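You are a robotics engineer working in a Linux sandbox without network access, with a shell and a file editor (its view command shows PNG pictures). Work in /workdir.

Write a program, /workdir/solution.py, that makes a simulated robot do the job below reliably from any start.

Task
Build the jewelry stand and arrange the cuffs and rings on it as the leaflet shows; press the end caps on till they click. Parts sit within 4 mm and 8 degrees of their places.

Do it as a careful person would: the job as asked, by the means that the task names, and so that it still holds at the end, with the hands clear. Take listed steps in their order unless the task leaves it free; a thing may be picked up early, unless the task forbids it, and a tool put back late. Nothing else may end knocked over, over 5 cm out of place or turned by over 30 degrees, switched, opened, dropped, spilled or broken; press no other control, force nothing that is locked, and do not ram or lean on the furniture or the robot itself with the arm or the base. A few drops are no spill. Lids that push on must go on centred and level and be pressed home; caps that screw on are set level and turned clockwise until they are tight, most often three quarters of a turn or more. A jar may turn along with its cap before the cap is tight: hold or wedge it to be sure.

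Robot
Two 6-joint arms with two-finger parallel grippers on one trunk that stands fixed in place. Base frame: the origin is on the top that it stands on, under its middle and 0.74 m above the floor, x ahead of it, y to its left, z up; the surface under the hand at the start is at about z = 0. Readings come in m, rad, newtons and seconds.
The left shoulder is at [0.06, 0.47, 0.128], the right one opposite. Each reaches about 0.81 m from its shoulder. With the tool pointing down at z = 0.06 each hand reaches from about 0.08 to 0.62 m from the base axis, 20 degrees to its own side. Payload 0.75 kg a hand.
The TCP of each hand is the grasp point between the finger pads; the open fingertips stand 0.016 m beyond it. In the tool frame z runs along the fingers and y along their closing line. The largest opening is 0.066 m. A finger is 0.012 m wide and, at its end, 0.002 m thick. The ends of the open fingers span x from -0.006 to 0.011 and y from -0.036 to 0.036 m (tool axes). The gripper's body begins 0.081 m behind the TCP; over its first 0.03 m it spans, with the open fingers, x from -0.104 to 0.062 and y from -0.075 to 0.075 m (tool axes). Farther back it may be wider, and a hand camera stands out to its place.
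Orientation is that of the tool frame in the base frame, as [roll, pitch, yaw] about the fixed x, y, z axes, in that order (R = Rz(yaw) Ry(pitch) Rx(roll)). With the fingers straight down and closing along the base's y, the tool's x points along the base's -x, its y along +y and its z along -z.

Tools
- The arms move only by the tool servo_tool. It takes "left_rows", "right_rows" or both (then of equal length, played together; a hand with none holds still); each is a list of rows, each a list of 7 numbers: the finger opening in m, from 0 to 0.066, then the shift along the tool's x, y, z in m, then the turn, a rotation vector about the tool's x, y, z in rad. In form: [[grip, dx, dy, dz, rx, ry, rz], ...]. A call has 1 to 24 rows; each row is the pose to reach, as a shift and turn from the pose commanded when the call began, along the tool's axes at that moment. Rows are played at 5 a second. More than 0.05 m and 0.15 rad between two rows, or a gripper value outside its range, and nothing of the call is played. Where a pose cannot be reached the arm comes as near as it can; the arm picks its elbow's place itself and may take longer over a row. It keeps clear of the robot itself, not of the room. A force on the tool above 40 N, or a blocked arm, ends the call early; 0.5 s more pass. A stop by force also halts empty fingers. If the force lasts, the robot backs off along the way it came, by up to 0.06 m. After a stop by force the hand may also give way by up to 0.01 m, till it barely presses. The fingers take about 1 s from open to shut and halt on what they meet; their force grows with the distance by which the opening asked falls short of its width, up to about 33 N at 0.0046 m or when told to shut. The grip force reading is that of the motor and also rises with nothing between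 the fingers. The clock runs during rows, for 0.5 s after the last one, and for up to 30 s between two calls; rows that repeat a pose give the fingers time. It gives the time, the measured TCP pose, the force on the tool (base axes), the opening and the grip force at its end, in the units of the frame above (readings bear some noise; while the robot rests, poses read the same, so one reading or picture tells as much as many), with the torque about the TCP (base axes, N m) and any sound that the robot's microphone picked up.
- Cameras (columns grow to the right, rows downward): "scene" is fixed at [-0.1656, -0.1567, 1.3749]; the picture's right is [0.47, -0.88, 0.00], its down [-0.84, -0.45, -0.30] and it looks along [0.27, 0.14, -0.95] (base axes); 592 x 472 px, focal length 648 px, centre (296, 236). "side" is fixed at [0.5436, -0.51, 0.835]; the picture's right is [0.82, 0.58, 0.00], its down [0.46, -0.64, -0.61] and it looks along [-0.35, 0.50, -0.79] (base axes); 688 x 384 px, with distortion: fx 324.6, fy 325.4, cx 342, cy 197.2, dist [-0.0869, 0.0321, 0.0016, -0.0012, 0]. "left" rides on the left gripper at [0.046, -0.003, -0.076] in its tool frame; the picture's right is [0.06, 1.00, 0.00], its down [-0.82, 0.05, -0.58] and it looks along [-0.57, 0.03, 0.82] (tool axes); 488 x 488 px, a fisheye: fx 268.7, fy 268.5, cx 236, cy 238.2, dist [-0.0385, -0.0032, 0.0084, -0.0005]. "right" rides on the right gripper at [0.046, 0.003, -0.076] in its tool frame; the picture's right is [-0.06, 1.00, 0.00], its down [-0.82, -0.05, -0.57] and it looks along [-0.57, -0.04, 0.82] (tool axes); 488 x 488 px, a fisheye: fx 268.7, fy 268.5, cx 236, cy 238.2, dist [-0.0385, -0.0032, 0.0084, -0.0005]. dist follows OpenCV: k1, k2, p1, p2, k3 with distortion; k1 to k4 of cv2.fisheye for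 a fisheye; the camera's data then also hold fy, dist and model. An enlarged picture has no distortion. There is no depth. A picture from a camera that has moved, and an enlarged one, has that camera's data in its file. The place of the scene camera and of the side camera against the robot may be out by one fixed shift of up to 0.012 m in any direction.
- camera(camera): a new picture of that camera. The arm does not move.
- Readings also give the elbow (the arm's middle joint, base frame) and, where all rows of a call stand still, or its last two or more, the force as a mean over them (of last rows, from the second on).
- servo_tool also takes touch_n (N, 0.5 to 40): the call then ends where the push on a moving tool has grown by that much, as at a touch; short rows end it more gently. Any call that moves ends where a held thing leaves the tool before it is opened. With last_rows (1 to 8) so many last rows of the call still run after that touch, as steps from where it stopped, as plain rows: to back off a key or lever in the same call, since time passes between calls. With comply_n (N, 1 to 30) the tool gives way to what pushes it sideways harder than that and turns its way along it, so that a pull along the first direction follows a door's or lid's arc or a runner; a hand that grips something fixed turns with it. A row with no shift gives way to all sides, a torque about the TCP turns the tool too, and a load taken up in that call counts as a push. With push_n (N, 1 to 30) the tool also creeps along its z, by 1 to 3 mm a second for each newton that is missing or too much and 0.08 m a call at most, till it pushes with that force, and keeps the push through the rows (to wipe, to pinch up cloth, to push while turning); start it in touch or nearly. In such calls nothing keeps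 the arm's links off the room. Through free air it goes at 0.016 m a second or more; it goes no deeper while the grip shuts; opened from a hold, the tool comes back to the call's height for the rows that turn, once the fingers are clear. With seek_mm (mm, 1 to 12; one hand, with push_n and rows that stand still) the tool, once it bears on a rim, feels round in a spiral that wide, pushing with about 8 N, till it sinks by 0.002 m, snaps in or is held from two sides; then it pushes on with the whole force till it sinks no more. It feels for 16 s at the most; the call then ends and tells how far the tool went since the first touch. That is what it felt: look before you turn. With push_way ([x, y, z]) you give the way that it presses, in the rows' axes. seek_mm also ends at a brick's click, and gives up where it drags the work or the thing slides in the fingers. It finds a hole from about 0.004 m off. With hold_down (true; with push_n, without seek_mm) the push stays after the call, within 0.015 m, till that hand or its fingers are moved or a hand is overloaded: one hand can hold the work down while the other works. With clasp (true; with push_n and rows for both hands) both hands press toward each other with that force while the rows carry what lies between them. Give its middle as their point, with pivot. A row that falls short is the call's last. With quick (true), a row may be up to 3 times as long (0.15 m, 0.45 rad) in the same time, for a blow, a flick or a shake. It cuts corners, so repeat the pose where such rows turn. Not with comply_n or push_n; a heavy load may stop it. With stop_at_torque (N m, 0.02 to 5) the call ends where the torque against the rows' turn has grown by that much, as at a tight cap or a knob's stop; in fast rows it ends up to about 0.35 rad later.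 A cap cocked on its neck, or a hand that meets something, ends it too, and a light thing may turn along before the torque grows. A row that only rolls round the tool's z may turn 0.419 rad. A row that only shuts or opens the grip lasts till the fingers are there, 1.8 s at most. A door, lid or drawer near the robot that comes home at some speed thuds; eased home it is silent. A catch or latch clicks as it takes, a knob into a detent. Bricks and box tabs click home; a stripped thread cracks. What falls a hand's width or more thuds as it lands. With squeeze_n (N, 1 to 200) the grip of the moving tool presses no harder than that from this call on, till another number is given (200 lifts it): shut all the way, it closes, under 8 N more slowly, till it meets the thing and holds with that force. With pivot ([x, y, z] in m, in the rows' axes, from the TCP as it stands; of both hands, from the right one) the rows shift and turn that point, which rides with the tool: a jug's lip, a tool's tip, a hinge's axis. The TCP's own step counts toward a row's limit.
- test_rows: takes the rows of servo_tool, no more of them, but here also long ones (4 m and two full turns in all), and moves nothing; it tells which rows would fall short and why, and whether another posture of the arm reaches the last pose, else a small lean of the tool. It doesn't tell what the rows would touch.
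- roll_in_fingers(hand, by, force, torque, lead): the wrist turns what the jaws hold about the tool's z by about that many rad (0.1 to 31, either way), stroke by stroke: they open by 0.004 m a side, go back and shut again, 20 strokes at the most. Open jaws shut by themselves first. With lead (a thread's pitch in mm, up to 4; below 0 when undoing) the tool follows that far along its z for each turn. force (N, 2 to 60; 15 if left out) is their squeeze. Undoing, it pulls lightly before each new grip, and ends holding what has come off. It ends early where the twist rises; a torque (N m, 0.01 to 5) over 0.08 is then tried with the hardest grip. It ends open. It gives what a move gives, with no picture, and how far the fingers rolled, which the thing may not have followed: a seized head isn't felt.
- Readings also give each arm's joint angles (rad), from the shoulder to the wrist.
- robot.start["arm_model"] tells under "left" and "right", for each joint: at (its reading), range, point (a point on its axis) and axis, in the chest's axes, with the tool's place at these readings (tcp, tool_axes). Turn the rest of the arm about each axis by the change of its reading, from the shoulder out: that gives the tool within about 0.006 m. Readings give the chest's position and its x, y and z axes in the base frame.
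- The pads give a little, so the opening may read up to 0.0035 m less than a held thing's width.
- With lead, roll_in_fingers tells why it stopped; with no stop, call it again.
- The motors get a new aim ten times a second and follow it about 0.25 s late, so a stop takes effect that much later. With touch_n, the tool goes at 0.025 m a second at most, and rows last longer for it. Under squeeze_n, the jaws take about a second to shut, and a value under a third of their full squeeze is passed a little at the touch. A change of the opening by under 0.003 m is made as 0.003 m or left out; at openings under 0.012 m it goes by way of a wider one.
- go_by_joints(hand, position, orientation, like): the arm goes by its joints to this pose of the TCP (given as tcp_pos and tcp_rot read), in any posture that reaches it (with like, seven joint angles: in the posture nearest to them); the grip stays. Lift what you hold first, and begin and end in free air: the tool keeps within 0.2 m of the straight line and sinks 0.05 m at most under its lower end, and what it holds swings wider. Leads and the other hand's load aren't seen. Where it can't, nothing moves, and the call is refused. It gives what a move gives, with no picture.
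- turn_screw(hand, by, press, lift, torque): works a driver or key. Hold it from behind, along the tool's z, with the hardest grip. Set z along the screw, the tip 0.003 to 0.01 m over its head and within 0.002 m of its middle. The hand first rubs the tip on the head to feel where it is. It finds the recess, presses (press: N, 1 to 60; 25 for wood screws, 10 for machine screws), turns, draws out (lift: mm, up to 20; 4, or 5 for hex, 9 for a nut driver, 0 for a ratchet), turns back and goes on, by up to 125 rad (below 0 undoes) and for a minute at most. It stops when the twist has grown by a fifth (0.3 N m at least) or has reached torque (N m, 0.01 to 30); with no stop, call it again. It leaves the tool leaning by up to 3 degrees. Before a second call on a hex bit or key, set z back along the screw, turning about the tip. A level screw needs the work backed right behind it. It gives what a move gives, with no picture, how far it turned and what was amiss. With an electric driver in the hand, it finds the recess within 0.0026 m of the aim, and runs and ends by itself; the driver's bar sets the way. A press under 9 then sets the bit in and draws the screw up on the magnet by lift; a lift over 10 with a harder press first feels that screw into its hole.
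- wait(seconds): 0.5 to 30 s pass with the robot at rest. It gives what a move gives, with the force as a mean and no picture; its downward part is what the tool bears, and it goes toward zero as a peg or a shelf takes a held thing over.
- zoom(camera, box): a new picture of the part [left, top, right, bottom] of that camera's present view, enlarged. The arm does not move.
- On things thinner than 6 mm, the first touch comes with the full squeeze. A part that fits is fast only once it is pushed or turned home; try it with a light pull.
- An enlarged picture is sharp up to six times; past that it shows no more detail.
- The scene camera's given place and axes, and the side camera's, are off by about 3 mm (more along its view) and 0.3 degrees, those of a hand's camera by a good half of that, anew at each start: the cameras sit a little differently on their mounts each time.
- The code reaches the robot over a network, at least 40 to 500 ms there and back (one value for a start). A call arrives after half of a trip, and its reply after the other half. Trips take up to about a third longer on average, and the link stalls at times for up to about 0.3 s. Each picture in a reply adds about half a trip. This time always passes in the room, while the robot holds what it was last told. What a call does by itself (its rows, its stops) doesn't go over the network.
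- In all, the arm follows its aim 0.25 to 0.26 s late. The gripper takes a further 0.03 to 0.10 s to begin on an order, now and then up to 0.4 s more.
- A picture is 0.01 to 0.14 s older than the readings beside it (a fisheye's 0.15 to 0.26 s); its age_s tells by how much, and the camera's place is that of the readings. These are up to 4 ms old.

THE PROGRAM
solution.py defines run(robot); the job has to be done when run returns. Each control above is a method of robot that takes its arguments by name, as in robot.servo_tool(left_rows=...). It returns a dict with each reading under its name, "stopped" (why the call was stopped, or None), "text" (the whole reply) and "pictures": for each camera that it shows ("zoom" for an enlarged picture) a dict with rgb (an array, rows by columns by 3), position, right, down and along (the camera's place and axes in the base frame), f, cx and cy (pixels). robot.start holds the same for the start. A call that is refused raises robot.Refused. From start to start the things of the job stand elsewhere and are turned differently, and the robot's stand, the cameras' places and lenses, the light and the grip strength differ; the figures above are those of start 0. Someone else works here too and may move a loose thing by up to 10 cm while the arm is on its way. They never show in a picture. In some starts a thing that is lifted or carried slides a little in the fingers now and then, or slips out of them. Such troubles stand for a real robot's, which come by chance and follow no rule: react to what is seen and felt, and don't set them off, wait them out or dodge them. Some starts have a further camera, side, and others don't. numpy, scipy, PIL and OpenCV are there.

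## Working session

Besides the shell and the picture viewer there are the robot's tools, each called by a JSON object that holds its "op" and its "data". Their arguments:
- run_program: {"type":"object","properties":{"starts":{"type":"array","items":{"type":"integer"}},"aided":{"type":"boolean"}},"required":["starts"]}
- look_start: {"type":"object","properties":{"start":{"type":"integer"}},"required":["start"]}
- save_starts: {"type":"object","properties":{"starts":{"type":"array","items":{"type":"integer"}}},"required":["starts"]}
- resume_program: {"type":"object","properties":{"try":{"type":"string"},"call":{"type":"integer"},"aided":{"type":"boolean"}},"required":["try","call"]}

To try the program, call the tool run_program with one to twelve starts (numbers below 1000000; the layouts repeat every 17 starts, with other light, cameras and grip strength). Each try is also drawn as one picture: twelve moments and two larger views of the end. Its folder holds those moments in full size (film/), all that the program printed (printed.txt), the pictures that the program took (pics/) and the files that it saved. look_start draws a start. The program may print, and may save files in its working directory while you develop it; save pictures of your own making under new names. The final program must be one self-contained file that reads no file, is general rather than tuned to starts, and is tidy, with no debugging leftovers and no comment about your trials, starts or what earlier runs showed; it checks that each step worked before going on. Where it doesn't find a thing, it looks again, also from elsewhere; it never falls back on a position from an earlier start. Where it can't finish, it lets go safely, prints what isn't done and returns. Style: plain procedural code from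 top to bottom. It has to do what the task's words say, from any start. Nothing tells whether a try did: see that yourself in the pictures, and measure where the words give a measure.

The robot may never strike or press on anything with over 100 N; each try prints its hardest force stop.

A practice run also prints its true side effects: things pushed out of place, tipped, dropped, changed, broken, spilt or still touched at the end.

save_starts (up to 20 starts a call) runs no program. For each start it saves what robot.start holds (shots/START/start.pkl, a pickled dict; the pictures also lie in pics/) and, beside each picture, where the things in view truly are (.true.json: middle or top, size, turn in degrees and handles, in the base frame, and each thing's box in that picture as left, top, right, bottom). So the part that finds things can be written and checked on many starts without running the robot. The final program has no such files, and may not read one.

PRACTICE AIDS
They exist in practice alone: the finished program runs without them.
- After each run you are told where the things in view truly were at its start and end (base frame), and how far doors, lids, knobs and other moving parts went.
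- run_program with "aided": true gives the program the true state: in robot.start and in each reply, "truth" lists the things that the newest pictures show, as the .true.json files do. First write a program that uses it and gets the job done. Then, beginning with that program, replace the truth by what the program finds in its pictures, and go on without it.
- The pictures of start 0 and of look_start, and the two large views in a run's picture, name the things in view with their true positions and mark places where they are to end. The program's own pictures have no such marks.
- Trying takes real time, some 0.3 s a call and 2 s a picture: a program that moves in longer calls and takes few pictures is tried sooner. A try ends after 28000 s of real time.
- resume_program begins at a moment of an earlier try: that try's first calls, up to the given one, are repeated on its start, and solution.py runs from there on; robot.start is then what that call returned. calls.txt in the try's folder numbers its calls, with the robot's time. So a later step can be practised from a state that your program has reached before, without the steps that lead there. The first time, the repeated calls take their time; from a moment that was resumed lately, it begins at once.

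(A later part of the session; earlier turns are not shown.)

```bash
cd /workdir && cat src/c_vision.py
```

```text
# ----------------------------------------------------------------------------------------- vision

LYING = spread((1, 1, 0.4), (0.7, 0.7, 2.5))
LEVEL = spread((1, 1, 0.1), (0.2, 0.2, 2.5))
SEATED = spread((0.8, 0.8, 0.3), (0.6, 0.6, 2))
LOOSE = spread((3, 3, 2), 4)


def make_view(picture, T):
    """A picture prepared for measuring, taken by a camera at pose T."""
    rgb = picture["rgb"].astype(np.float32)
    view = dict(T=T, doubt=spread(0.2, 0.02), f=np.array([picture["f"], picture.get("fy", picture["f"])]), rgb=rgb,
                centre=np.array([picture["cx"], picture["cy"]]) - 0.5,
                fisheye=picture["dist"] if picture.get("model") == "fisheye" else None,
                tone=cv2.GaussianBlur(np.sqrt(rgb + 10), (0, 0), 0.7), free=np.zeros(rgb.shape[:2], np.uint8))
    view["free"][2:-2, 2:-2] = 1
    if view["fisheye"] is not None:
        rows, columns = np.indices(rgb.shape[:2])
        view["free"] &= np.hypot(columns - view["centre"][0], rows - view["centre"][1]) < 0.94 * picture["f"]
    view["level"] = mat_brightness(view)
    return view


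def camera_pose(picture):
    axes = np.column_stack([picture["right"], picture["down"], picture["along"]])
    return pose(picture["position"], Rotation.from_matrix(axes).as_matrix())


def project(view, points):
    d = (points - view["T"][:3, 3]) @ view["T"][:3, :3]
    if view["fisheye"] is None:
        return d[..., :2] / np.maximum(d[..., 2:], MM) * view["f"] + view["centre"]
    r = norm(d[..., :2], axis=-1, keepdims=True) + 1e-12
    angle = np.minimum(np.arctan2(r, d[..., 2:]), 1.5)
    angle = angle * np.polyval([*view["fisheye"][::-1], 1], angle ** 2)
    return d[..., :2] * angle / r * view["f"] + view["centre"]


def pixel_size(view, point):
    """Metres that a pixel spans at this point."""
    ray = point - view["T"][:3, 3]
    return (norm(ray) if view["fisheye"] is not None else ray @ view["T"][:3, 2]) / view["f"][0]


def sample(image, pixels, mode=cv2.INTER_LINEAR):
    grid = pixels.astype(np.float32).reshape(len(pixels), -1, 2)
    return cv2.remap(image, grid, None, mode).reshape(pixels.shape[:-1] + image.shape[2:])


def in_view(view, points):
    return sample(view["free"], project(view, points), cv2.INTER_NEAREST) > 0 if len(points) else np.zeros(0, bool)


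def cover(view, image, points, rim=1):
    """Clears the pixels that the convex hull of some points takes up."""
    corners = cv2.convexHull(np.clip(project(view, points), -9000, 9000).astype(np.int32))
    cv2.fillConvexPoly(image, corners, 0)
    cv2.polylines(image, [corners], True, 0, rim)


def edge_frames(view, points, along):
    """For bits of edge: their pixels, tangents and lengths, and how a shift moves each across itself."""
    pixels = project(view, points)
    slopes = np.stack([(project(view, points + 1e-5 * axis) - pixels) / 1e-5 for axis in np.eye(3)], 1)
    spans = (slopes * along[..., None]).sum(1)
    return pixels, unit(spans), norm(spans, axis=1), dot(slopes, (unit(spans)[:, ::-1] * [-1, 1])[:, None])


def contrast_across(view, pixels, tangents, reach):
    scan = pixels[:, None] + np.arange(-reach - 1, reach + 2)[:, None] * (tangents[:, ::-1] * [-1, 1])[:, None]
    tone = sum(sample(view["tone"], scan + shift * tangents[:, None]) for shift in (-1.5, 0, 1.5)) / 3
    free = sample(view["free"], scan, cv2.INTER_NEAREST)
    return norm(tone[:, 2:] - tone[:, :-2], axis=2) * free[:, 2:] * free[:, :-2]


def nearest_edges(contrast, expected, width):
    """For each profile, the offset of the best edge near the expected one, and its weight (0 to 1)."""
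    before, here, after = contrast[:, :-2], contrast[:, 1:-1], contrast[:, 2:]
    peak = (here > before) & (here >= after) & (before > 0) & (after > 0)
    offsets = np.arange(here.shape[1]) - here.shape[1] // 2
    offsets = offsets + peak * 0.5 * (before - after) / np.minimum(before - 2 * here + after, -1e-9)
    weights = peak * here ** 2 / (here ** 2 + 0.6) * np.exp(-0.5 * ((offsets - expected[:, None]) / width) ** 2)
    best = np.arange(len(here)), weights.argmax(1)
    return offsets[best], weights[best]


def fit(view, shape, guess, covariance, blockers=()):
    """Moves a shape from the guess till its edges lie on those of the picture.

    Gives the pose, its covariance, the share of its visible edges that were found (support), that share
    in the direction where it is least (weakest), and the length of the visible edges.
    """
    T, stiffness, reach = guess, inv(covariance), None
    while reach != 4:
        points, along, _ = outline(shape, T, view["T"][:3, 3], blockers)
        seen = in_view(view, points)
        if seen.sum() < 8:
            return dict(pose=guess, covariance=covariance, support=0.0, weakest=0.0, length=0.0)
        pixels, tangents, spans, slopes = edge_frames(view, points[seen], along[seen])
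        J = np.c_[slopes, np.cross(points[seen] - T[:3, 3], slopes)]
        spans = spans / np.maximum(np.maximum(1 - cdist(pixels, pixels) / 4, 0) @ np.minimum(spans, 4) / 4, 1)
        shares = np.minimum(spans, 6) / np.minimum(spans, 6).sum()
        reach = max(4, int(reach / 2.5)) if reach else int(np.clip(3 * np.sqrt(dot(J @ covariance, J) @ shares), 5, 60))
        contrast = contrast_across(view, pixels, tangents, reach)
        back, step = step_to(T, guess), np.zeros(6)
        if reach > 5:
            reward = cv2.GaussianBlur(contrast ** 2 / (contrast ** 2 + 1.5), (0, 1), reach / 14)
            cloud = inv(stiffness + J.T @ (J * shares[:, None]) * 9 / reach ** 2)
            for _ in range(7):
                trials = np.r_[[step], RANDOM.multivariate_normal(step, cloud, 500, method="cholesky")]
                offsets = np.clip(np.rint(trials @ J.T).astype(int) + reach, 0, 2 * reach)
                scores = 60 * reward[np.arange(len(J)), offsets] @ shares
                best = trials[np.argsort(dot((trials - back) @ stiffness, trials - back) / 2 - scores)[:20]]
                step, cloud = best[0], 0.3 * cloud + 0.9 * np.cov(best.T)
        trust = shares * min(300, spans.sum() / 2)
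        for width in (2.0, 1.5, 1.0, 1.0):
            offsets, weights = nearest_edges(contrast, J @ step, width)
            information = stiffness + J.T @ (J * (trust * weights)[:, None])
            step = np.linalg.solve(information, stiffness @ back + J.T @ (trust * weights * offsets))
        T = moved(T, step)
    sectors = shares * (tangents @ rot(2, np.arange(8) * np.pi / 8)[:, :2, 0].T).T ** 6
    return dict(pose=T, covariance=inv(information), support=weights @ shares,
                weakest=((sectors @ weights + 0.02 * weights @ shares) / (sectors.sum(1) + 0.02)).min(),
                length=spans.sum() * pixel_size(view, T[:3, 3]))


def onto_level(view, pixels, height):
    """Where the rays of pixels meet a level plane."""
    d = (np.asarray(pixels, float) - view["centre"]) / view["f"]
    if view["fisheye"] is not None:
        r = angle = norm(d, axis=-1, keepdims=True) + 1e-9
        for _ in range(4):
            angle = r / np.polyval([*view["fisheye"][::-1], 1], angle ** 2)
        d = d * np.tan(np.minimum(angle, 1.5)) / r
    rays = np.concatenate([d, np.ones_like(d[..., :1])], -1) @ view["T"][:3, :3].T
    return view["T"][:3, 3] + rays * (height - view["T"][2, 3]) / np.minimum(rays[..., 2:], -1e-6)


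def mat_brightness(view):
    """How bright the mat is, or would be, in this picture."""
    rows, columns = np.nonzero(view["free"][::12, ::12])
    places = onto_level(view, np.c_[columns, rows] * 12, 5 * MM)
    height = ground_height(places)
    ratios = view["rgb"][rows * 12, columns * 12].mean(1) / np.where(height > 0, 1, 2.3)
    near = (height < 10 * MM) & (places[:, 0] < 0.12) & (places[:, 0] > -0.4) & (np.abs(places[:, 1]) < 0.5)
    return np.median(ratios[near]) if near.sum() > 20 else 75.0


def likeness(rgb, colour, level):
    """How well each pixel matches a colour (0 to 1); level is the brightness of the mat."""
    path, width, (low, high) = COLOURS[colour]
    log = np.log(rgb + 12)
    hue = np.stack([log[..., 0] - log[..., 1], (log[..., 0] + log[..., 1]) / 2 - log[..., 2]], -1)
    squares = []
    for a, b in zip(np.float32(path[:-1]), np.float32(path[1:])):
        share = np.clip((hue - a) @ (b - a) / ((b - a) @ (b - a)), 0, 1)
        squares.append(((hue - a - share[..., None] * (b - a)) ** 2).sum(-1))
    bright = rgb.mean(-1) / level + 0.01
    off = np.log(np.clip(bright, low, high) / bright) / 0.2
    match = np.exp(-0.5 * (np.min(squares, 0) / width ** 2 + off ** 2))
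    return np.maximum(match, 0.6 * (rgb[..., 1] > 240)) if colour in ("gold", "silver") else match


def edge_maps(tone):
    """For eight directions of the normal: how surely an edge runs there (0 to 1)."""
    gx, gy = cv2.Sobel(tone, -1, 1, 0) / 4, cv2.Sobel(tone, -1, 0, 1) / 4
    xx, xy, yy = dot(gx, gx), dot(gx, gy), dot(gy, gy)
    maps = []
    for angle in np.arange(8) * np.pi / 8:
        excess = np.maximum((xx - yy) * np.cos(2 * angle) + 2 * xy * np.sin(2 * angle), 0)
        maps.append(cv2.GaussianBlur(excess ** 2 / ((excess + 1.5) * (xx + yy + 0.01)), (0, 0), 1.0))
    return np.array(maps, np.float32)


def edge_bins(view, points, along):
    spans = project(view, points + along / 2) - project(view, points - along / 2)
    return np.rint(np.arctan2(spans[:, 0], -spans[:, 1]) * 8 / np.pi).astype(int) % 8, norm(spans, axis=1)


def skin_and_margin(view, shape, T, points, outward, blockers=()):
    """Pixels on the shape, and pixels just outside its silhouette."""
    eye, rim = view["T"][:3, 3], norm(outward, axis=1) > 0
    skin = apply(T, shape["skin"])
    skin = skin[(dot(shape["skin_normals"] @ T[:3, :3].T, unit(eye - skin)) > 0.2) & unhidden(skin, eye, blockers)]
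    rays = unit(points[rim] - eye)
    away = unit(outward[rim] - rays * dot(rays, outward[rim])[:, None])
    return project(view, skin), project(view, points[rim] + 2.5 * MM * away)


def sweep(view, part, centre, span):
    """Tries every way that the part can lie within span of a place; gives the best ways and poses."""
    shape, eye = part["shape"], view["T"][:3, 3]
    cell = max(0.7 * MM, shape["radius"] / 40)
    scale = max(1.0, cell / pixel_size(view, centre))
    slide = int(span / pixel_size(view, centre) / scale) + 1
    half = slide + int(1.5 * shape["radius"] / pixel_size(view, centre) / scale) + 6
    middle = project(view, centre)
    size = int(round(2 * half * scale))
    grid = middle + (np.indices((size, size)).transpose(2, 1, 0) + 0.5 - size / 2)
    rgb, free = [cv2.resize(sample(view[key], grid).astype(np.float32), (2 * half, 2 * half),
                            interpolation=cv2.INTER_AREA) for key in ("rgb", "free")]
    free = cv2.erode(free, np.ones((5, 5))) > 0.99
    maps = np.r_[edge_maps(np.sqrt(rgb + 10)), [likeness(rgb, part["colour"], view["level"])]] * free
    windows = np.lib.stride_tricks.sliding_window_view(maps.astype(np.float32), (2 * slide, 2 * slide), (1, 2))

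    def gather(layers, pixels):
        index = np.clip(np.rint((pixels - middle) / scale).astype(int) + half - slide, 0, 2 * (half - slide))
        return windows[layers, index[:, 1], index[:, 0]].mean(0) if len(index) else 0

    found = []
    for way, (R, turn, pitch) in enumerate(part["lies"]):
        for heading in np.arange(0, turn, pitch) * DEG:
            T = set_down(shape, pose(centre, rot(2, heading) @ R), ground_height(centre))
            T[:3, 3] = onto_level(view, middle, T[2, 3])
            points, along, outward = outline(shape, T, eye)
            bins, spans = edge_bins(view, points, along)
            weights = np.cumsum(spans * np.where(norm(outward, axis=1) > 0, 1, 0.5))
            pick = np.searchsorted(weights, (np.arange(70) + 0.5) / 70 * weights[-1])
            skin, margin = skin_and_margin(view, shape, T, points[pick], outward[pick])
            score = gather(bins[pick], project(view, points[pick]))
            score = score + 0.4 * gather(8, skin[:30]) - 0.25 * gather(8, margin[::2])
            row, column = np.unravel_index(score.argmax(), score.shape)
            T[:3, 3] = onto_level(view, middle + (np.array([column, row]) + 0.5 - slide) * scale, T[2, 3])
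            found.append((score.max(), way, T))
    found.sort(key=lambda entry: -entry[0])
    ways = [entry[1] for entry in found]
    return [(way, T) for rank, (score, way, T) in enumerate(found)
            if (rank < 2 or way not in ways[:rank]) and score > 0.75 * found[0][0]]


def refit(view, part, guess, slack, blockers):
    """A fit with its merit (how sure it is, 0 to 1) and its gain (how much of the picture it explains)."""
    shape = part["shape"]
    result = fit(view, shape, guess, slack + carried(view["doubt"], guess[:3, 3]), blockers)
    points, _, outward = outline(shape, result["pose"], view["T"][:3, 3], blockers)
    matches = []
    for pixels in skin_and_margin(view, shape, result["pose"], points, outward, blockers):
        pixels = pixels[sample(view["free"], pixels, cv2.INTER_NEAREST) > 0] if len(pixels) else pixels
        matches.append(likeness(sample(view["rgb"], pixels), part["colour"], view["level"]).mean()
                       if len(pixels) else 0.0)
    colour = 0.3 + 0.7 * matches[0] - 0.2 * matches[1]
    support = (result["support"] + result["weakest"]) / 2
    shown = in_view(view, points).sum() / max(len(points), 1)
    return dict(result, merit=support * colour * shown * result["length"] / (result["length"] + shape["radius"]),
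                gain=(support - 0.3) * np.sqrt(result["length"]) * colour)


def fits_lying(view, part, T, blockers):
    """Fits of a part that lies near T: one for each way in which it may rest on the steps of the ground."""
    shape, guesses, results = part["shape"], [], []
    heights = np.unique(ground_height(apply(T, shape["points"] * 1.2)))

    def resting(T, guess, inset):
        for _ in range(2):
            guess[:3, 3] = onto_level(view, project(view, T[:3, 3]), guess[2, 3])
            guess = settled(shape, guess, inset * MM) if inset else guess
        return guess

    for height, inset in [(height, inset) for inset in (0, 1, -2)[:2 * len(heights) - 1] for height in heights]:
        guess = resting(T, set_down(shape, T, height), inset)
        if all(np.abs(guess - other)[2] @ [1, 1, 1, 30] > 0.06 for other in guesses):
            guesses.append(guess)
            result = refit(view, part, guess, spread((2, 2, 0.4), (0.6, 0.6, 6)), blockers)
            if inset:
                result = refit(view, part, resting(result["pose"], result["pose"].copy(), inset), LYING, blockers)
            foot = apply(result["pose"], shape["points"])
            if inset or np.abs((foot[:, 2] - ground_height(foot, 3 * MM)).min()) < 3 * MM or len(heights) == 1:
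                results.append(result)
    return results


def unexplained_edges(view, known):
    """Edge strength all over the picture, without the fixture and the parts that are known."""
    tone = view["tone"]
    strength = dot(*[cv2.Sobel(tone, -1, 1, 0) / 4] * 2) + dot(*[cv2.Sobel(tone, -1, 0, 1) / 4] * 2)
    strength = strength / (strength + 3) * cv2.erode(view["free"], np.ones((5, 5)))
    pixels = np.indices(strength[::4, ::4].shape).transpose(1, 2, 0)[..., ::-1] * 4
    places = onto_level(view, pixels, 15 * MM)
    rims = np.min([np.abs(distance((T, size * [1, 1, 9]), places)) for T, size in GROUND], 0) < 9 * MM
    weight = np.where(rims | (ground_height(places) > 20 * MM), 0.4, 1.0)
    strength *= cv2.resize(weight, strength.shape[::-1], interpolation=cv2.INTER_NEAREST)
    for part in known:
        cover(view, strength, apply(part["pose"], part["shape"]["points"] * 1.05), 5)
    return strength


def is_taken(part, T, others):
    """Whether another part lies at T."""
    points = apply(T, part["shape"]["points"][::5])
    return any((distance(obstacle, points) < 0.5 * MM).mean() > 0.2 for other in others for obstacle in hull(other))


def odds(part, T):
    """How readily a pose is believed: less where a find came to nothing, or where only a fall would leave it."""
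    letdowns = sum(norm(T[:3, 3] - place) < 10 * MM for place in part["ruled out"])
    upside_down = T[2, 2] < -0.7 and part["kind"] not in ("bar", "ring")
    return 0.7 ** (letdowns + (upside_down and not part["fallen"]))


def search(view, parts, least):
    """Looks all over a picture for the parts whose pose isn't known, and notes those of enough merit."""
    known = [part for part in parts if part["pose"] is not None]
    edges = unexplained_edges(view, known)
    small = cv2.resize(view["rgb"], None, fx=0.5, fy=0.5, interpolation=cv2.INTER_AREA)
    for part in [part for part in parts if part["pose"] is None]:
        radius, blockers = part["shape"]["radius"], blockers_of(known)
        results = [refit(view, part, T, SEATED, blockers) for T in part["pockets"] if not is_taken(part, T, known)]
        results = [dict(result, gain=2 * result["gain"]) for result in results]
        match = likeness(small, part["colour"], view["level"])
        evidence = match * cv2.resize(cv2.dilate(edges, np.ones((3, 3))), match.shape[::-1])
        size = radius / pixel_size(view, onto_level(view, np.array(edges.shape[::-1]) / 2, 0)) / 2
        evidence = cv2.GaussianBlur(evidence, (0, 0), 0.6 * size)
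        strongest = evidence.max()
        for _ in range(14):
            row, column = np.unravel_index(evidence.argmax(), evidence.shape)
            if evidence[row, column] <= strongest * (0.7 if any(r["merit"] > 0.45 for r in results) else 0.12):
                break
            cv2.circle(evidence, (int(column), int(row)), int(1.3 * size) + 1, 0, -1)
            centre = onto_level(view, [2 * column + 0.5, 2 * row + 0.5], 9 * MM + min(radius / 2, 20 * MM))
            for way, T in sweep(view, part, centre, 0.8 * radius + 3 * MM):
                for result in fits_lying(view, part, T, blockers):
                    belief = odds(part, result["pose"]) * (0.75 if ground_height(result["pose"][:3, 3]) > 20 * MM else 1)
                    if not is_taken(part, result["pose"], known):
                        results.append(dict(result, merit=result["merit"] * belief,
                                            gain=result["gain"] * belief * (0.85 if way else 1)))
        enough = max([least] + [0.7 * result["merit"] for result in results])
        results = [result for result in results if result["merit"] > enough]
        if results:
            best = max(results, key=lambda result: result["gain"])
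            part.update(pose=best["pose"], merit=best["merit"])
            known.append(part)
            cover(view, edges, apply(part["pose"], part["shape"]["points"] * 1.05), 5)


def stitch(whole, zooms, T):
    """One large view from enlarged pictures of the same fixed camera."""
    scale = np.median([zoom["f"] for zoom in zooms]) / whole["f"]
    base = cv2.resize(whole["rgb"].astype(np.float32), None, fx=scale, fy=scale, interpolation=cv2.INTER_LINEAR)
    total, weight = base * 1e-3, np.full(base.shape[:2], 1e-3, np.float32)
    for zoom in zooms:
        k = scale * whole["f"] / zoom["f"]
        shift = [scale * whole[c] - 0.5 - k * (zoom[c] - 0.5) for c in ("cx", "cy")]
        rows, columns = np.indices(zoom["rgb"].shape[:2])
        inset = np.minimum(np.minimum(rows, rows[::-1]), np.minimum(columns, columns[:, ::-1]))
        layers = np.dstack([zoom["rgb"], np.minimum(inset, 20)]).astype(np.float32)
        layers = cv2.warpAffine(layers, np.c_[k * np.eye(2), shift], base.shape[1::-1], flags=cv2.INTER_LINEAR)
        inner = layers[..., 3] > 10
        total += layers[..., :3] * layers[..., 3:] * (base[inner].mean(0) / layers[inner][:, :3].mean(0))
        weight += layers[..., 3]
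    x, y, width, height = cv2.boundingRect((weight > 0.5).astype(np.uint8))
    box = np.s_[y:y + height, x:x + width]
    return make_view(dict(rgb=np.minimum(total / weight[..., None], 255)[box], f=scale * whole["f"],
                          cx=scale * whole["cx"] - x, cy=scale * whole["cy"] - y), T)
```

```bash
cd /workdir && cat src/d_arm.py src/e_plan.py
```

```text
# --------------------------------------------------------------------------------------- the arms

class Setback(Exception):
    """A step went wrong in a way that calls for a new look and a new try."""


SHOULDERS = dict(left=at(60, 470, 128), right=at(60, -470, 128))
TRUNK = [solid(0, 0, 15, (50, 15)), solid(-40, 0, 300, (28, 300), rot(1, -8 * DEG)),
         solid(60, 470, 60, (105, 60)), solid(60, -470, 60, (105, 60))]
READING_SIGNS = dict(left=np.array([-1, 1, 1, -1, 1, -1]), right=np.ones(6))
UPPER_ARM, FOREARM, HAND = np.array([0.05955, 0, 0.3]), 0.3, 0.1997
LOWEST, HIGHEST = np.array([-3.0, -1.7, 0.42, -3.0, 0.14, -3.0]), np.array([3.0, 1.19, 3.05, 3.0, 2.17, 3.0])
WIDE_OPEN = 66 * MM

# How a joint trails its command: by a sag and, against its way, by a band of friction. Both are
# given at no load (rad) and for each N m. STILL is the least change that a reading shows for sure.
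SAG = np.array([(0, -2.5, 0, 0, 2, 0), (0, -2.1, -3.2, -8, -8, 0)]) * 1e-3
BAND = np.array([(5.5, 4, 9, 2, 4, 5), (0, 1.1, 0, 0, 0, 0)]) * 1e-3
STILL = np.array([0.7, 0.7, 0.9, 2, 1.5, 3]) * 1e-3
STIFFNESS = np.array([43, 265, 227, 10, 37, 10])

# What parts the true tool from the one that is read: the shoulder's pose, the joints' zeros, their
# give under load, and a rest that holds only near one posture.
USUAL_LOAD = np.array([0, 6, 3.5, 0, 0, 0])
REST = spread(0.9, 0.2)
ERRORS = np.diag(np.r_[np.array([9, 9, 3, 5, 5, 8, 15, 15, 40, 45, 45, 45, 0.1, 2, 15, 20, 20, 10]) ** 2 * 1e-6,
                       np.diag(REST)])

# The hand in the tool's frame: the finger on the +y side when shut, and the body.
FINGER_SLICES = [lattice((back, front, 3 + (z < -5)), (inner, outer, 2), (z, z, 1))
                 for z, back, front, inner, outer in (
                     (15.35, -1.5, 8.2, 0, 2.3), (11, -3, 9, 0.4, 4.3), (5, -5.1, 10.2, 1, 7.2),
                     (-3, -7.9, 11.8, 1.8, 10.9), (-13, -11.4, 13.7, 2.8, 15.6), (-25, -15.5, 16.1, 4, 21.3),
                     (-40, -20.2, 19.6, 5.5, 26.2), (-60, -25, 26, 7.5, 27), (-75, -21, 21, 7.5, 30))]
FINGER = np.concatenate(FINGER_SLICES[:-1])
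FINGER_EDGES = [[(-2.2, 0.2, 13.45), (-19.8, 5.1, -35.3)], [(-0.1, 0, 15.35), (6.7, 0, 15.35)],
                [(8.5, 2.9, 13.85), (14.35, 15.15, -14.85)]]
BODY = np.r_[lattice((-22, 22, 3), (-75, 75, 9), (-111, -78, 2)), lattice((35, 62, 2), (-14, 14, 3), (-100, -66, 2)),
             lattice((-104, -45, 4), (-24, 24, 3), (-150, -81, 3)), lattice((-32, 32, 2), (-35, 35, 3), (-200, -130, 3))]
BALL = np.r_[np.eye(3), -np.eye(3)]
TIPS, TIP_CORNER = np.array([(3.3, 0, 15.35), (7.4, 0, 15.35)]) * MM


def chain(q):
    """The joints' axes, a point on each, and the tool's pose, in the shoulder's frame."""
    R, axes = np.eye(3), []
    for joint, axis in enumerate((2, 1, 1, 2, 1, 2)):
        R = R @ rot(axis, q[..., joint])
        axes.append(R[..., axis])
        if joint == 1:
            elbow = R @ UPPER_ARM
    wrist = elbow + FOREARM * axes[3]
    points = np.stack([0 * elbow, 0 * elbow, elbow, wrist, wrist, wrist], -2)
    return np.stack(axes, -2), points, pose(wrist + HAND * axes[5], R)


def arm_angles(outward, upward):
    """Shoulder and elbow angles that put the wrist at this place; NaN where it is out of reach."""
    length, offset = norm(UPPER_ARM), np.arctan2(UPPER_ARM[0], UPPER_ARM[2])
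    cosine = (outward ** 2 + upward ** 2 - length ** 2 - FOREARM ** 2) / (2 * length * FOREARM)
    bend = np.arccos(np.where(np.abs(cosine) < 1, cosine, np.nan))
    lean = np.arctan2(outward, upward) - np.arctan2(FOREARM * np.sin(bend), length + FOREARM * np.cos(bend))
    return lean - offset, bend + offset


def inverse(T):
    """Joint angles for a tool pose in the shoulder's frame."""
    wrist = T[..., :3, 3] - HAND * T[..., :3, 2]
    waist = np.arctan2(wrist[..., 1], wrist[..., 0])
    shoulder, elbow = arm_angles(np.hypot(wrist[..., 0], wrist[..., 1]), wrist[..., 2])
    R = np.swapaxes(rot(2, waist) @ rot(1, shoulder + elbow), -1, -2) @ T[..., :3, :3]
    return np.stack([waist, shoulder, elbow, np.arctan2(R[..., 1, 2], R[..., 0, 2]),
                     np.arccos(np.clip(R[..., 2, 2], -1, 1)), np.arctan2(R[..., 2, 1], -R[..., 2, 0])], -1)


def loads(q):
    """The torques of the arm's own weight."""
    axes, points, T = chain(q)
    elbow, wrist = points[..., 2, :], points[..., 3, :]
    masses = (0.8, elbow / 2, 2), (0.7, (elbow + wrist) / 2, 3), (0.8, wrist + T[..., :3, :3] @ [-0.01, 0, 0.08], 6)
    return sum(dot(axes, np.cross(centre[..., None, :] - points, -9.81 * mass * Z)) * (np.arange(6) < joints)
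               for mass, centre, joints in masses)


def true_tool(arm, q=None, errors=None):
    """Where the tool truly is at a reading of the joints."""
    q, e = arm["q"] if q is None else q, arm["errors"] if errors is None else errors
    q = q + e[..., 6:12] + e[..., 12:18] * (loads(q) - USUAL_LOAD)
    return moved(moved(arm["shoulder"], e[..., :6]) @ chain(q)[2], e[..., 18:])


def joints_for(arm, T):
    """The reading of the joints at which the tool truly is at T."""
    e = arm["errors"]
    q = inverse(inv(moved(arm["shoulder"], e[:6])) @ moved(T, -e[18:])) - e[6:12]
    return q - e[12:18] * (loads(q) - USUAL_LOAD)


def fingers(opening):
    finger = FINGER + Y * opening / 2
    return finger, finger * [1, -1, 1]


def links(arm, q):
    """Points round the top of the upper arm and the forearm."""
    q = q + arm["errors"][6:12]
    points = chain(q)[1]
    line = points[..., 2:3, :] + np.linspace(0, 1, 5)[:, None] * (points[..., 3:4, :] - points[..., 2:3, :])
    corner = rot(2, q[..., 0]) @ rot(1, q[..., 1]) @ (UPPER_ARM * Z)
    around = np.concatenate([corner[..., None, :], line], -2)[..., None, :] + 42 * MM * BALL
    return apply(moved(arm["shoulder"], arm["errors"][:6]), around.reshape(q.shape[:-1] + (6 * len(BALL), 3)))


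def note(arm, reply):
    """Keeps the readings of a reply."""
    hand = arm["hand"]
    T = pose(reply[hand + "_tcp_pos"], Rotation.from_euler("xyz", reply[hand + "_tcp_rot"]).as_matrix())
    arm.update(q=inverse(inv(SHOULDERS[hand]) @ T), opening=reply[hand + "_opening"],
               force=norm(reply[hand + "_contact_force"]))
    arm["clicked"] = arm.get("clicked") or any(sound in reply["text"] for sound in ("snap", "click"))
    return reply


def go_by_joints(arm, q):
    """Moves freely to a command of the joints; after it, the commanded pose is known for sure."""
    T = SHOULDERS[arm["hand"]] @ chain(q)[2]
    note(arm, arm["robot"].go_by_joints(hand=arm["hand"], position=T[:3, 3].tolist(),
                                        orientation=Rotation.from_matrix(T[:3, :3]).as_euler("xyz").tolist(),
                                        like=np.insert(q * READING_SIGNS[arm["hand"]], 2, 0).tolist()))
    arm.update(command=q, adrift=False)


def in_rows(corners, shift, turn):
    """Joint angles along a path of corners, so close that the tool keeps to these steps."""
    rows = []
    for a, b in zip(corners[:-1], corners[1:]):
        T = chain(np.linspace(a, b, 5))[2]
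        turns = Rotation.from_matrix(T[1:, :3, :3] @ np.swapaxes(T[:-1, :3, :3], 1, 2)).magnitude()
        count = 4 * max(norm(np.diff(T[:, :3, 3], axis=0), axis=1).max() / shift, turns.max() / turn)
        rows += list(np.linspace(a, b, int(count) + 2)[1:])
    return np.array(rows)


def play(arm, commands):
    """Sends joint commands as rows."""
    commands = in_rows([arm["command"], *commands], 46 * MM, 0.14)
    for batch in np.array_split(commands, 1 + (len(commands) - 1) // 24):
        steps = inv(chain(arm["command"])[2]) @ chain(batch)[2]
        rows = np.c_[np.full(len(batch), arm["grip"]), steps[:, :3, 3], Rotation.from_matrix(steps[:, :3, :3]).as_rotvec()]
        reply = note(arm, arm["robot"].servo_tool(**{arm["hand"] + "_rows": rows.tolist()}))
        arm["command"] = batch[-1]
        if reply["stopped"]:
            arm.update(command=arm["q"], adrift=True)
            raise Setback(f"the {arm['hand']} arm was stopped: {reply['stopped']}")


def set_grip(arm, opening):
    arm["grip"] = float(np.clip(opening, 0, WIDE_OPEN))
    play(arm, [arm["command"]] * 2)


def at_rest(arm, q):
    """The command that holds the joints at q, in the middle of their bands of friction."""
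    return q + SAG[0] + SAG[1] * loads(q) + arm["sag"]


def friction(arm, q):
    return (BAND[0] + BAND[1] * np.abs(loads(q))) * arm["band"]


def drive(arm, path, learn=True):
    """Runs through readings of the joints, one a row, and leads each joint by its sag and friction."""
    if not ((path > LOWEST - 0.03) & (path < HIGHEST + 0.03)).all():
        raise Setback("a pose is out of reach")
    ways = np.clip((path - np.r_[[arm["q"]] * 3, path][:-3]) / STILL, -1, 1)
    leading = at_rest(arm, path) + ways * friction(arm, path)
    play(arm, [*leading, leading[-1], at_rest(arm, path[-1])])
    miss = path[-1] - arm["q"]
    if learn and np.abs(miss).max() > 0.03:
        arm["adrift"] = True
    elif learn:
        arm["sag"] = arm["sag"] + 0.35 * miss
        arm["band"] = np.clip(arm["band"] + 0.2 * miss * ways[-1] / friction(arm, path[-1]), 0.4, 2.5)


def glide(arm, T, learn=True):
    """Moves the tool in a straight line, and eases off at the end."""
    now = true_tool(arm)
    step = step_to(now, T)
    count = int(max(norm(step[:3]) / (9 * MM), norm(step[3:]) / 0.05)) + 1
    path = joints_for(arm, moved(now, np.sin(np.linspace(0, np.pi / 2, count + 1))[1:, None] * step))
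    drive(arm, arm["q"] + (path - arm["q"] + np.pi) % (2 * np.pi) - np.pi, learn)


def align(arm, T, focus, across, upward):
    """Brings the tool to T, till a point that rides with it is within these distances of its place."""
    for _ in range(7):
        miss = apply(true_tool(arm), focus) - apply(T, focus)
        if norm(miss[:2]) < across and abs(miss[2]) < upward and norm(step_to(true_tool(arm), T)[3:]) < DEG:
            break
        glide(arm, T)
        if arm["force"] > 13 and norm(step_to(true_tool(arm), T)[:3]) > 3 * MM:
            raise Setback(f"the {arm['hand']} hand has met something")


# --------------------------------------------------------------------------------------- planning

HOVER, MARGIN = 22 * MM, 9 * MM


def obstacles_of(cell, but=None):
    return cell["fixed"] + [obstacle for part in cell["parts"] if part is not but and part["pose"] is not None
                            for obstacle in hull(part)]


def gaps(arm, q, T, opening, obstacles, load=np.zeros((0, 3))):
    """Least distances of postures from each obstacle; they count for less the farther from the tips."""
    hand = np.concatenate([*fingers(opening), BODY, load])
    points = np.concatenate([apply(T, hand), links(arm, q)], -2)
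    scales = np.r_[1 + np.maximum(TIPS[2] - hand[:, 2], 0) / (70 * MM), np.full(points.shape[-2] - len(hand), 4)]
    squares, result = dot(points, points), []
    for obstacle in obstacles:
        centre, distances = obstacle[0][:3, 3], np.full(points.shape[:-1], np.inf)
        near = squares - 2 * points @ centre + centre @ centre < (norm(obstacle[1]) + 50 * MM) ** 2
        distances[near] = distance(obstacle, points[near])
        result.append((distances / scales).min(-1))
    return np.stack(result, -1)


def strain(q):
    """Cost of a posture: it grows near the joints' limits and as the arm stretches."""
    room = np.nan_to_num(np.minimum(q - LOWEST, HIGHEST - q))
    cost = ((np.array([0.1, 0.1, 0.3, 0.1, 0.2, 0.15]) / np.maximum(room, 1e-6)) ** 2).sum(-1) + 0.1 * q[..., 3] ** 2
    return np.where(room.min(-1) > 0.08, cost, np.inf)


def lifted(q, height, pull=0.0):
    """The posture q with the tool at least at this height over the table, and drawn in by pull."""
    _, points, T = chain(q)
    upward = points[3, 2] + max(0, height - T[2, 3] - SHOULDERS["left"][2, 3])
    outward = min(norm(points[3, :2]) - pull, np.sqrt(max(0.58, norm(points[3])) ** 2 - upward ** 2))
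    shoulder, elbow = arm_angles(outward, upward)
    return np.r_[q[0], shoulder, elbow, q[3], np.clip(q[4] + q[1] + q[2] - shoulder - elbow, 0.25, 2.1), q[5]]


def travel(arm, goal):
    """Goes to a posture by the shortest route that keeps well clear of everything."""
    if arm["adrift"]:
        arm["sag"] = np.zeros(6)
        go_by_joints(arm, at_rest(arm, arm["q"]))
    part = arm["held"]
    load = apply(part["in hand"], part["shape"]["skin"]) if part else np.zeros((0, 3))
    obstacles, routes = [solid(0, 0, 0, (900, 900, 50))] + obstacles_of(arm["cell"], part), []
    usual = [[(height, 0), (height, pull), (height, 0)]
             for height in (0.0, 0.12, 0.16, 0.2, 0.25, 0.32) for pull in (0, 0.07, 0.16)]
    for count, (first, middle, last) in enumerate([*usual, *RANDOM.uniform((0, -0.12), (0.32, 0.1), (250, 3, 2))]):
        a, b = lifted(arm["q"], *first), lifted(goal, *last)
        corners = np.array([arm["q"], a, lifted((a + b) / 2, *middle), b, goal])
        if ((corners > LOWEST - 0.03) & (corners < HIGHEST + 0.03)).all():
            path = np.r_[corners[:1], in_rows(corners, 26 * MM, 0.11)]
            gap = gaps(arm, path, true_tool(arm, path), arm["opening"], obstacles, load)
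            if (gap >= np.minimum(gap[0], 0.5 * MM) - 1e-6)[:, 1:].all():
                routes.append((len(path) + (np.maximum(24 * MM - gap, 0) ** 2).sum() / (7 * MM) ** 2, path))
        if count >= len(usual) and len(routes) > 5:
            break
    if not routes:
        raise Setback("no free route")
    path = min(routes, key=lambda route: route[0])[1]
    end = len(path) - 1
    times = np.unique(np.clip(np.r_[0.3, np.arange(0.8, end - 1), end - 0.9, end - 0.4, end - 0.1, end], 0.1, end))
    drive(arm, np.stack([np.interp(times, np.arange(end + 1), joint) for joint in path.T], 1))


def parking(arm):
    return inverse(pose((0.22, 0, 0.2), DOWN))


def park(arm):
    if np.abs(arm["q"] - parking(arm)).max() > 0.1:
        travel(arm, parking(arm))


def make_way(arm):
    for other in arm["cell"]["arms"]:
        if other is not arm:
            park(other)


def grasps_of(kind):
    """The ways to hold a kind of part: the tool's poses in the part's frame, the widths, and the costs."""
    grasps = []
    for axis, width, height, depths in kind["holds"]:
        for rank, depth in enumerate(depths):
            for pitch in np.arange(-180, 180, 10) * DEG:
                for half in HALF_TURN:
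                    R = rot(2, np.pi / 2 * (axis == "x")) @ rot(1, pitch) @ DOWN @ half
                    grasps.append((pose(Z * height * MM - R @ (TIPS - Z * depth * MM), R), width * MM, 0.8 * rank))
    return [np.array(column) for column in zip(*grasps)]


def clearing_height(part, T, tools):
    """How far tools must rise till their tips are above the part at T."""
    top = apply(T, part["shape"]["points"])[:, 2].max()
    return top + 5 * MM - (tools[..., 2, :3] @ TIPS + tools[..., 2, 3]) + 5 * MM * np.abs(tools[..., 2, 0])


def grasp_costs(arm, part, T, entry, wanted=True):
    """For each wanted grasp of the part at T: the cost of coming down to it, and the best tool pose."""
    poses, widths, _ = part["grasps"]
    tools = T @ pose(R=part["same"]) @ poses[:, None]
    tilts = np.arccos(np.clip(-tools[..., 2, 2], -1, 1))
    index = np.nonzero(np.reshape(wanted, (-1, 1)) & (tilts < 63 * DEG) & (np.abs(tools[..., 2, 1]) < 0.65))
    costs = np.full(tilts.shape, np.inf)
    if len(index[0]):
        heights = np.maximum(clearing_height(part, T, tools[index]), entry + 4 * MM) + HOVER
        stops = raised(tools[index][:, None], heights[:, None] * [0, 0.15, 0.4, 1])
        q = joints_for(arm, stops.reshape(-1, 4, 4)).reshape(-1, 4, 6)
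        cost = (strain(q[:, 0]) + strain(q[:, 3])) / 2 + (tilts[index] / (40 * DEG)) ** 2 + 9 * tools[index][:, 2, 1] ** 2
        cost[np.abs(q[:, 0] - q[:, 3]).max(1) > 1] = np.inf
        obstacles = obstacles_of(arm["cell"], part) + hull(part, T)
        for width in np.unique(widths):
            rows = np.flatnonzero((cost < 12) & (widths[index[0]] == width))
            for batch in np.array_split(rows, 1 + len(rows) // 200):
                gap = gaps(arm, q[batch], stops[batch], min(width + MARGIN, WIDE_OPEN), obstacles).min(1)
                cost[batch] += np.where(gap > 0.5 * MM, (1.6 * MM / gap) ** 2, np.inf).sum(-1)
        costs[index] = np.where(cost < 12, cost, np.inf)
    return costs.min(1), tools[np.arange(len(tools)), costs.argmin(1)]


def best_move(arm, part, taking, target):
    """The cheapest way for an arm to bring a part to a target, given the costs of taking it."""
    putting = grasp_costs(arm, part, target["pose"], target["entry"], np.isfinite(taking[0]))
    costs = taking[0] + putting[0] + part["grasps"][2]
    best = costs.argmin()
    return dict(cost=costs[best], arm=arm, part=part, target=target, take=taking[1][best], put=putting[1][best],
                width=part["grasps"][1][best])


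def move_as_held(arm, targets):
    """The cheapest way to bring the held part to one of some targets, as it now sits in the fingers."""
    part = arm["held"]
    held = dict(part, grasps=(inv(part["in hand"])[None], np.array([arm["opening"]]), np.zeros(1)))
    moves = [best_move(arm, held, (np.zeros(1), np.zeros((1, 4, 4))), target) for target in targets]
    return dict(min(moves, key=lambda move: move["cost"]), part=part)


def free_spots(cell, part):
    """Level places with room for the part, those that both arms reach best first."""
    spots = apply(cell["base"], lattice((130, 300, 18), (-250, 250, 51), (0, 0, 1)))
    spots[:, 2] = ground_height(spots) + 8 * MM
    walls = [(T, size * [1, 1, 20]) for T, size in GROUND] + obstacles_of(cell, part)[len(GROUND) + 1:]
    room = np.min([np.abs(distance(wall, spots)) for wall in walls], 0) - part["shape"]["radius"]
    costs = norm((spots - cell["base"][:3, 3] - [0.2, 0, 0])[:, :2], axis=1) + 4 * np.maximum(35 * MM - room, 0)
    chosen = []
    for spot in spots[np.argsort(costs)]:
        if len(chosen) < 3 and spot[2] < 20 * MM and all(norm(spot - other) > 60 * MM for other in chosen):
            chosen.append(spot)
    return chosen


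def resting_places(cell, part):
    """Targets on the table where the part can be put down, in all the ways that it can lie."""
    for spot in free_spots(cell, part):
        for R, turn, _ in sorted(part["lies"], key=lambda lie: -lie[0][2, 2]):
            for heading in np.arange(0, turn, 45) * DEG:
                T = set_down(part["shape"], pose(spot, rot(2, heading) @ R), ground_height(spot))
                yield dict(pose=T, entry=0.0, parents=[], seat=False)


def takings_of(cell, parts):
    """For each part and each arm, the costs of all the ways to take the part."""
    return [(arm, part, grasp_costs(arm, part, part["pose"], 0)) for part in parts for arm in cell["arms"]]


def plan(cell, parts, seat):
    """The next move toward a seat: straight there if that is easy, else to a place where it gets easier."""
    takings = takings_of(cell, parts)
    best = min((best_move(*taking, seat) for taking in takings), key=lambda move: move["cost"])
    if best["cost"] > 10:
        _, part, _ = min(takings, key=lambda taking: taking[2][0].min())
        takings = [taking for taking in takings if taking[1] is part]
        puttings = [(arm, part, grasp_costs(arm, part, seat["pose"], seat["entry"])) for arm in cell["arms"]]
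        for target in resting_places(cell, part):
            move = min((best_move(*taking, target) for taking in takings), key=lambda move: move["cost"])
            if move["cost"] + 5 < best["cost"]:
                onward = min(best_move(*putting, target)["cost"] for putting in puttings)
                move["cost"] += 2 + min(onward, 40 - 10 * nearest_alike(part, target["pose"], seat["pose"])[2, 2])
                best = min(best, move, key=lambda move: move["cost"])
            if best["cost"] < 13:
                break
    return best if np.isfinite(best["cost"]) else clearing_move(cell, part)


def clearing_move(cell, part):
    """A move that takes a close neighbour of a part away to a free spot, if there is one."""
    def gap_to(other):
        return min(distance(obstacle, apply(part["pose"], part["shape"]["skin"])).min() for obstacle in hull(other))

    others = [other for other in cell["parts"] if other is not part and other["pose"] is not None and not other["seat"]]
    for other in sorted((other for other in others if gap_to(other) < 50 * MM), key=gap_to):
        takings = takings_of(cell, [other])
        for target in resting_places(cell, other):
            move = min((best_move(*taking, target) for taking in takings), key=lambda move: move["cost"])
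            if np.isfinite(move["cost"]):
                return move
    return None


def vantages(arm, point, range_):
    """Postures from which the hand's camera sees a point from about this far, all round the tool's axis."""
    outward = np.arctan2(*(point - arm["shoulder"][:3, 3])[1::-1])
    R = rot(2, outward) @ rot(1, -np.array([5, 20, 35])[:, None] * DEG) @ ROUND[::2] @ DOWN
    T = pose(point - R @ [-0.3 * range_, 0, range_], R).reshape(-1, 4, 4)
    q = joints_for(arm, T)
    q, T = q[strain(q) < 2], T[strain(q) < 2]
    q = q[gaps(arm, q, T, WIDE_OPEN, obstacles_of(arm["cell"])).min(1) > 20 * MM]
    return q[np.argsort(q[:, 5])]
```

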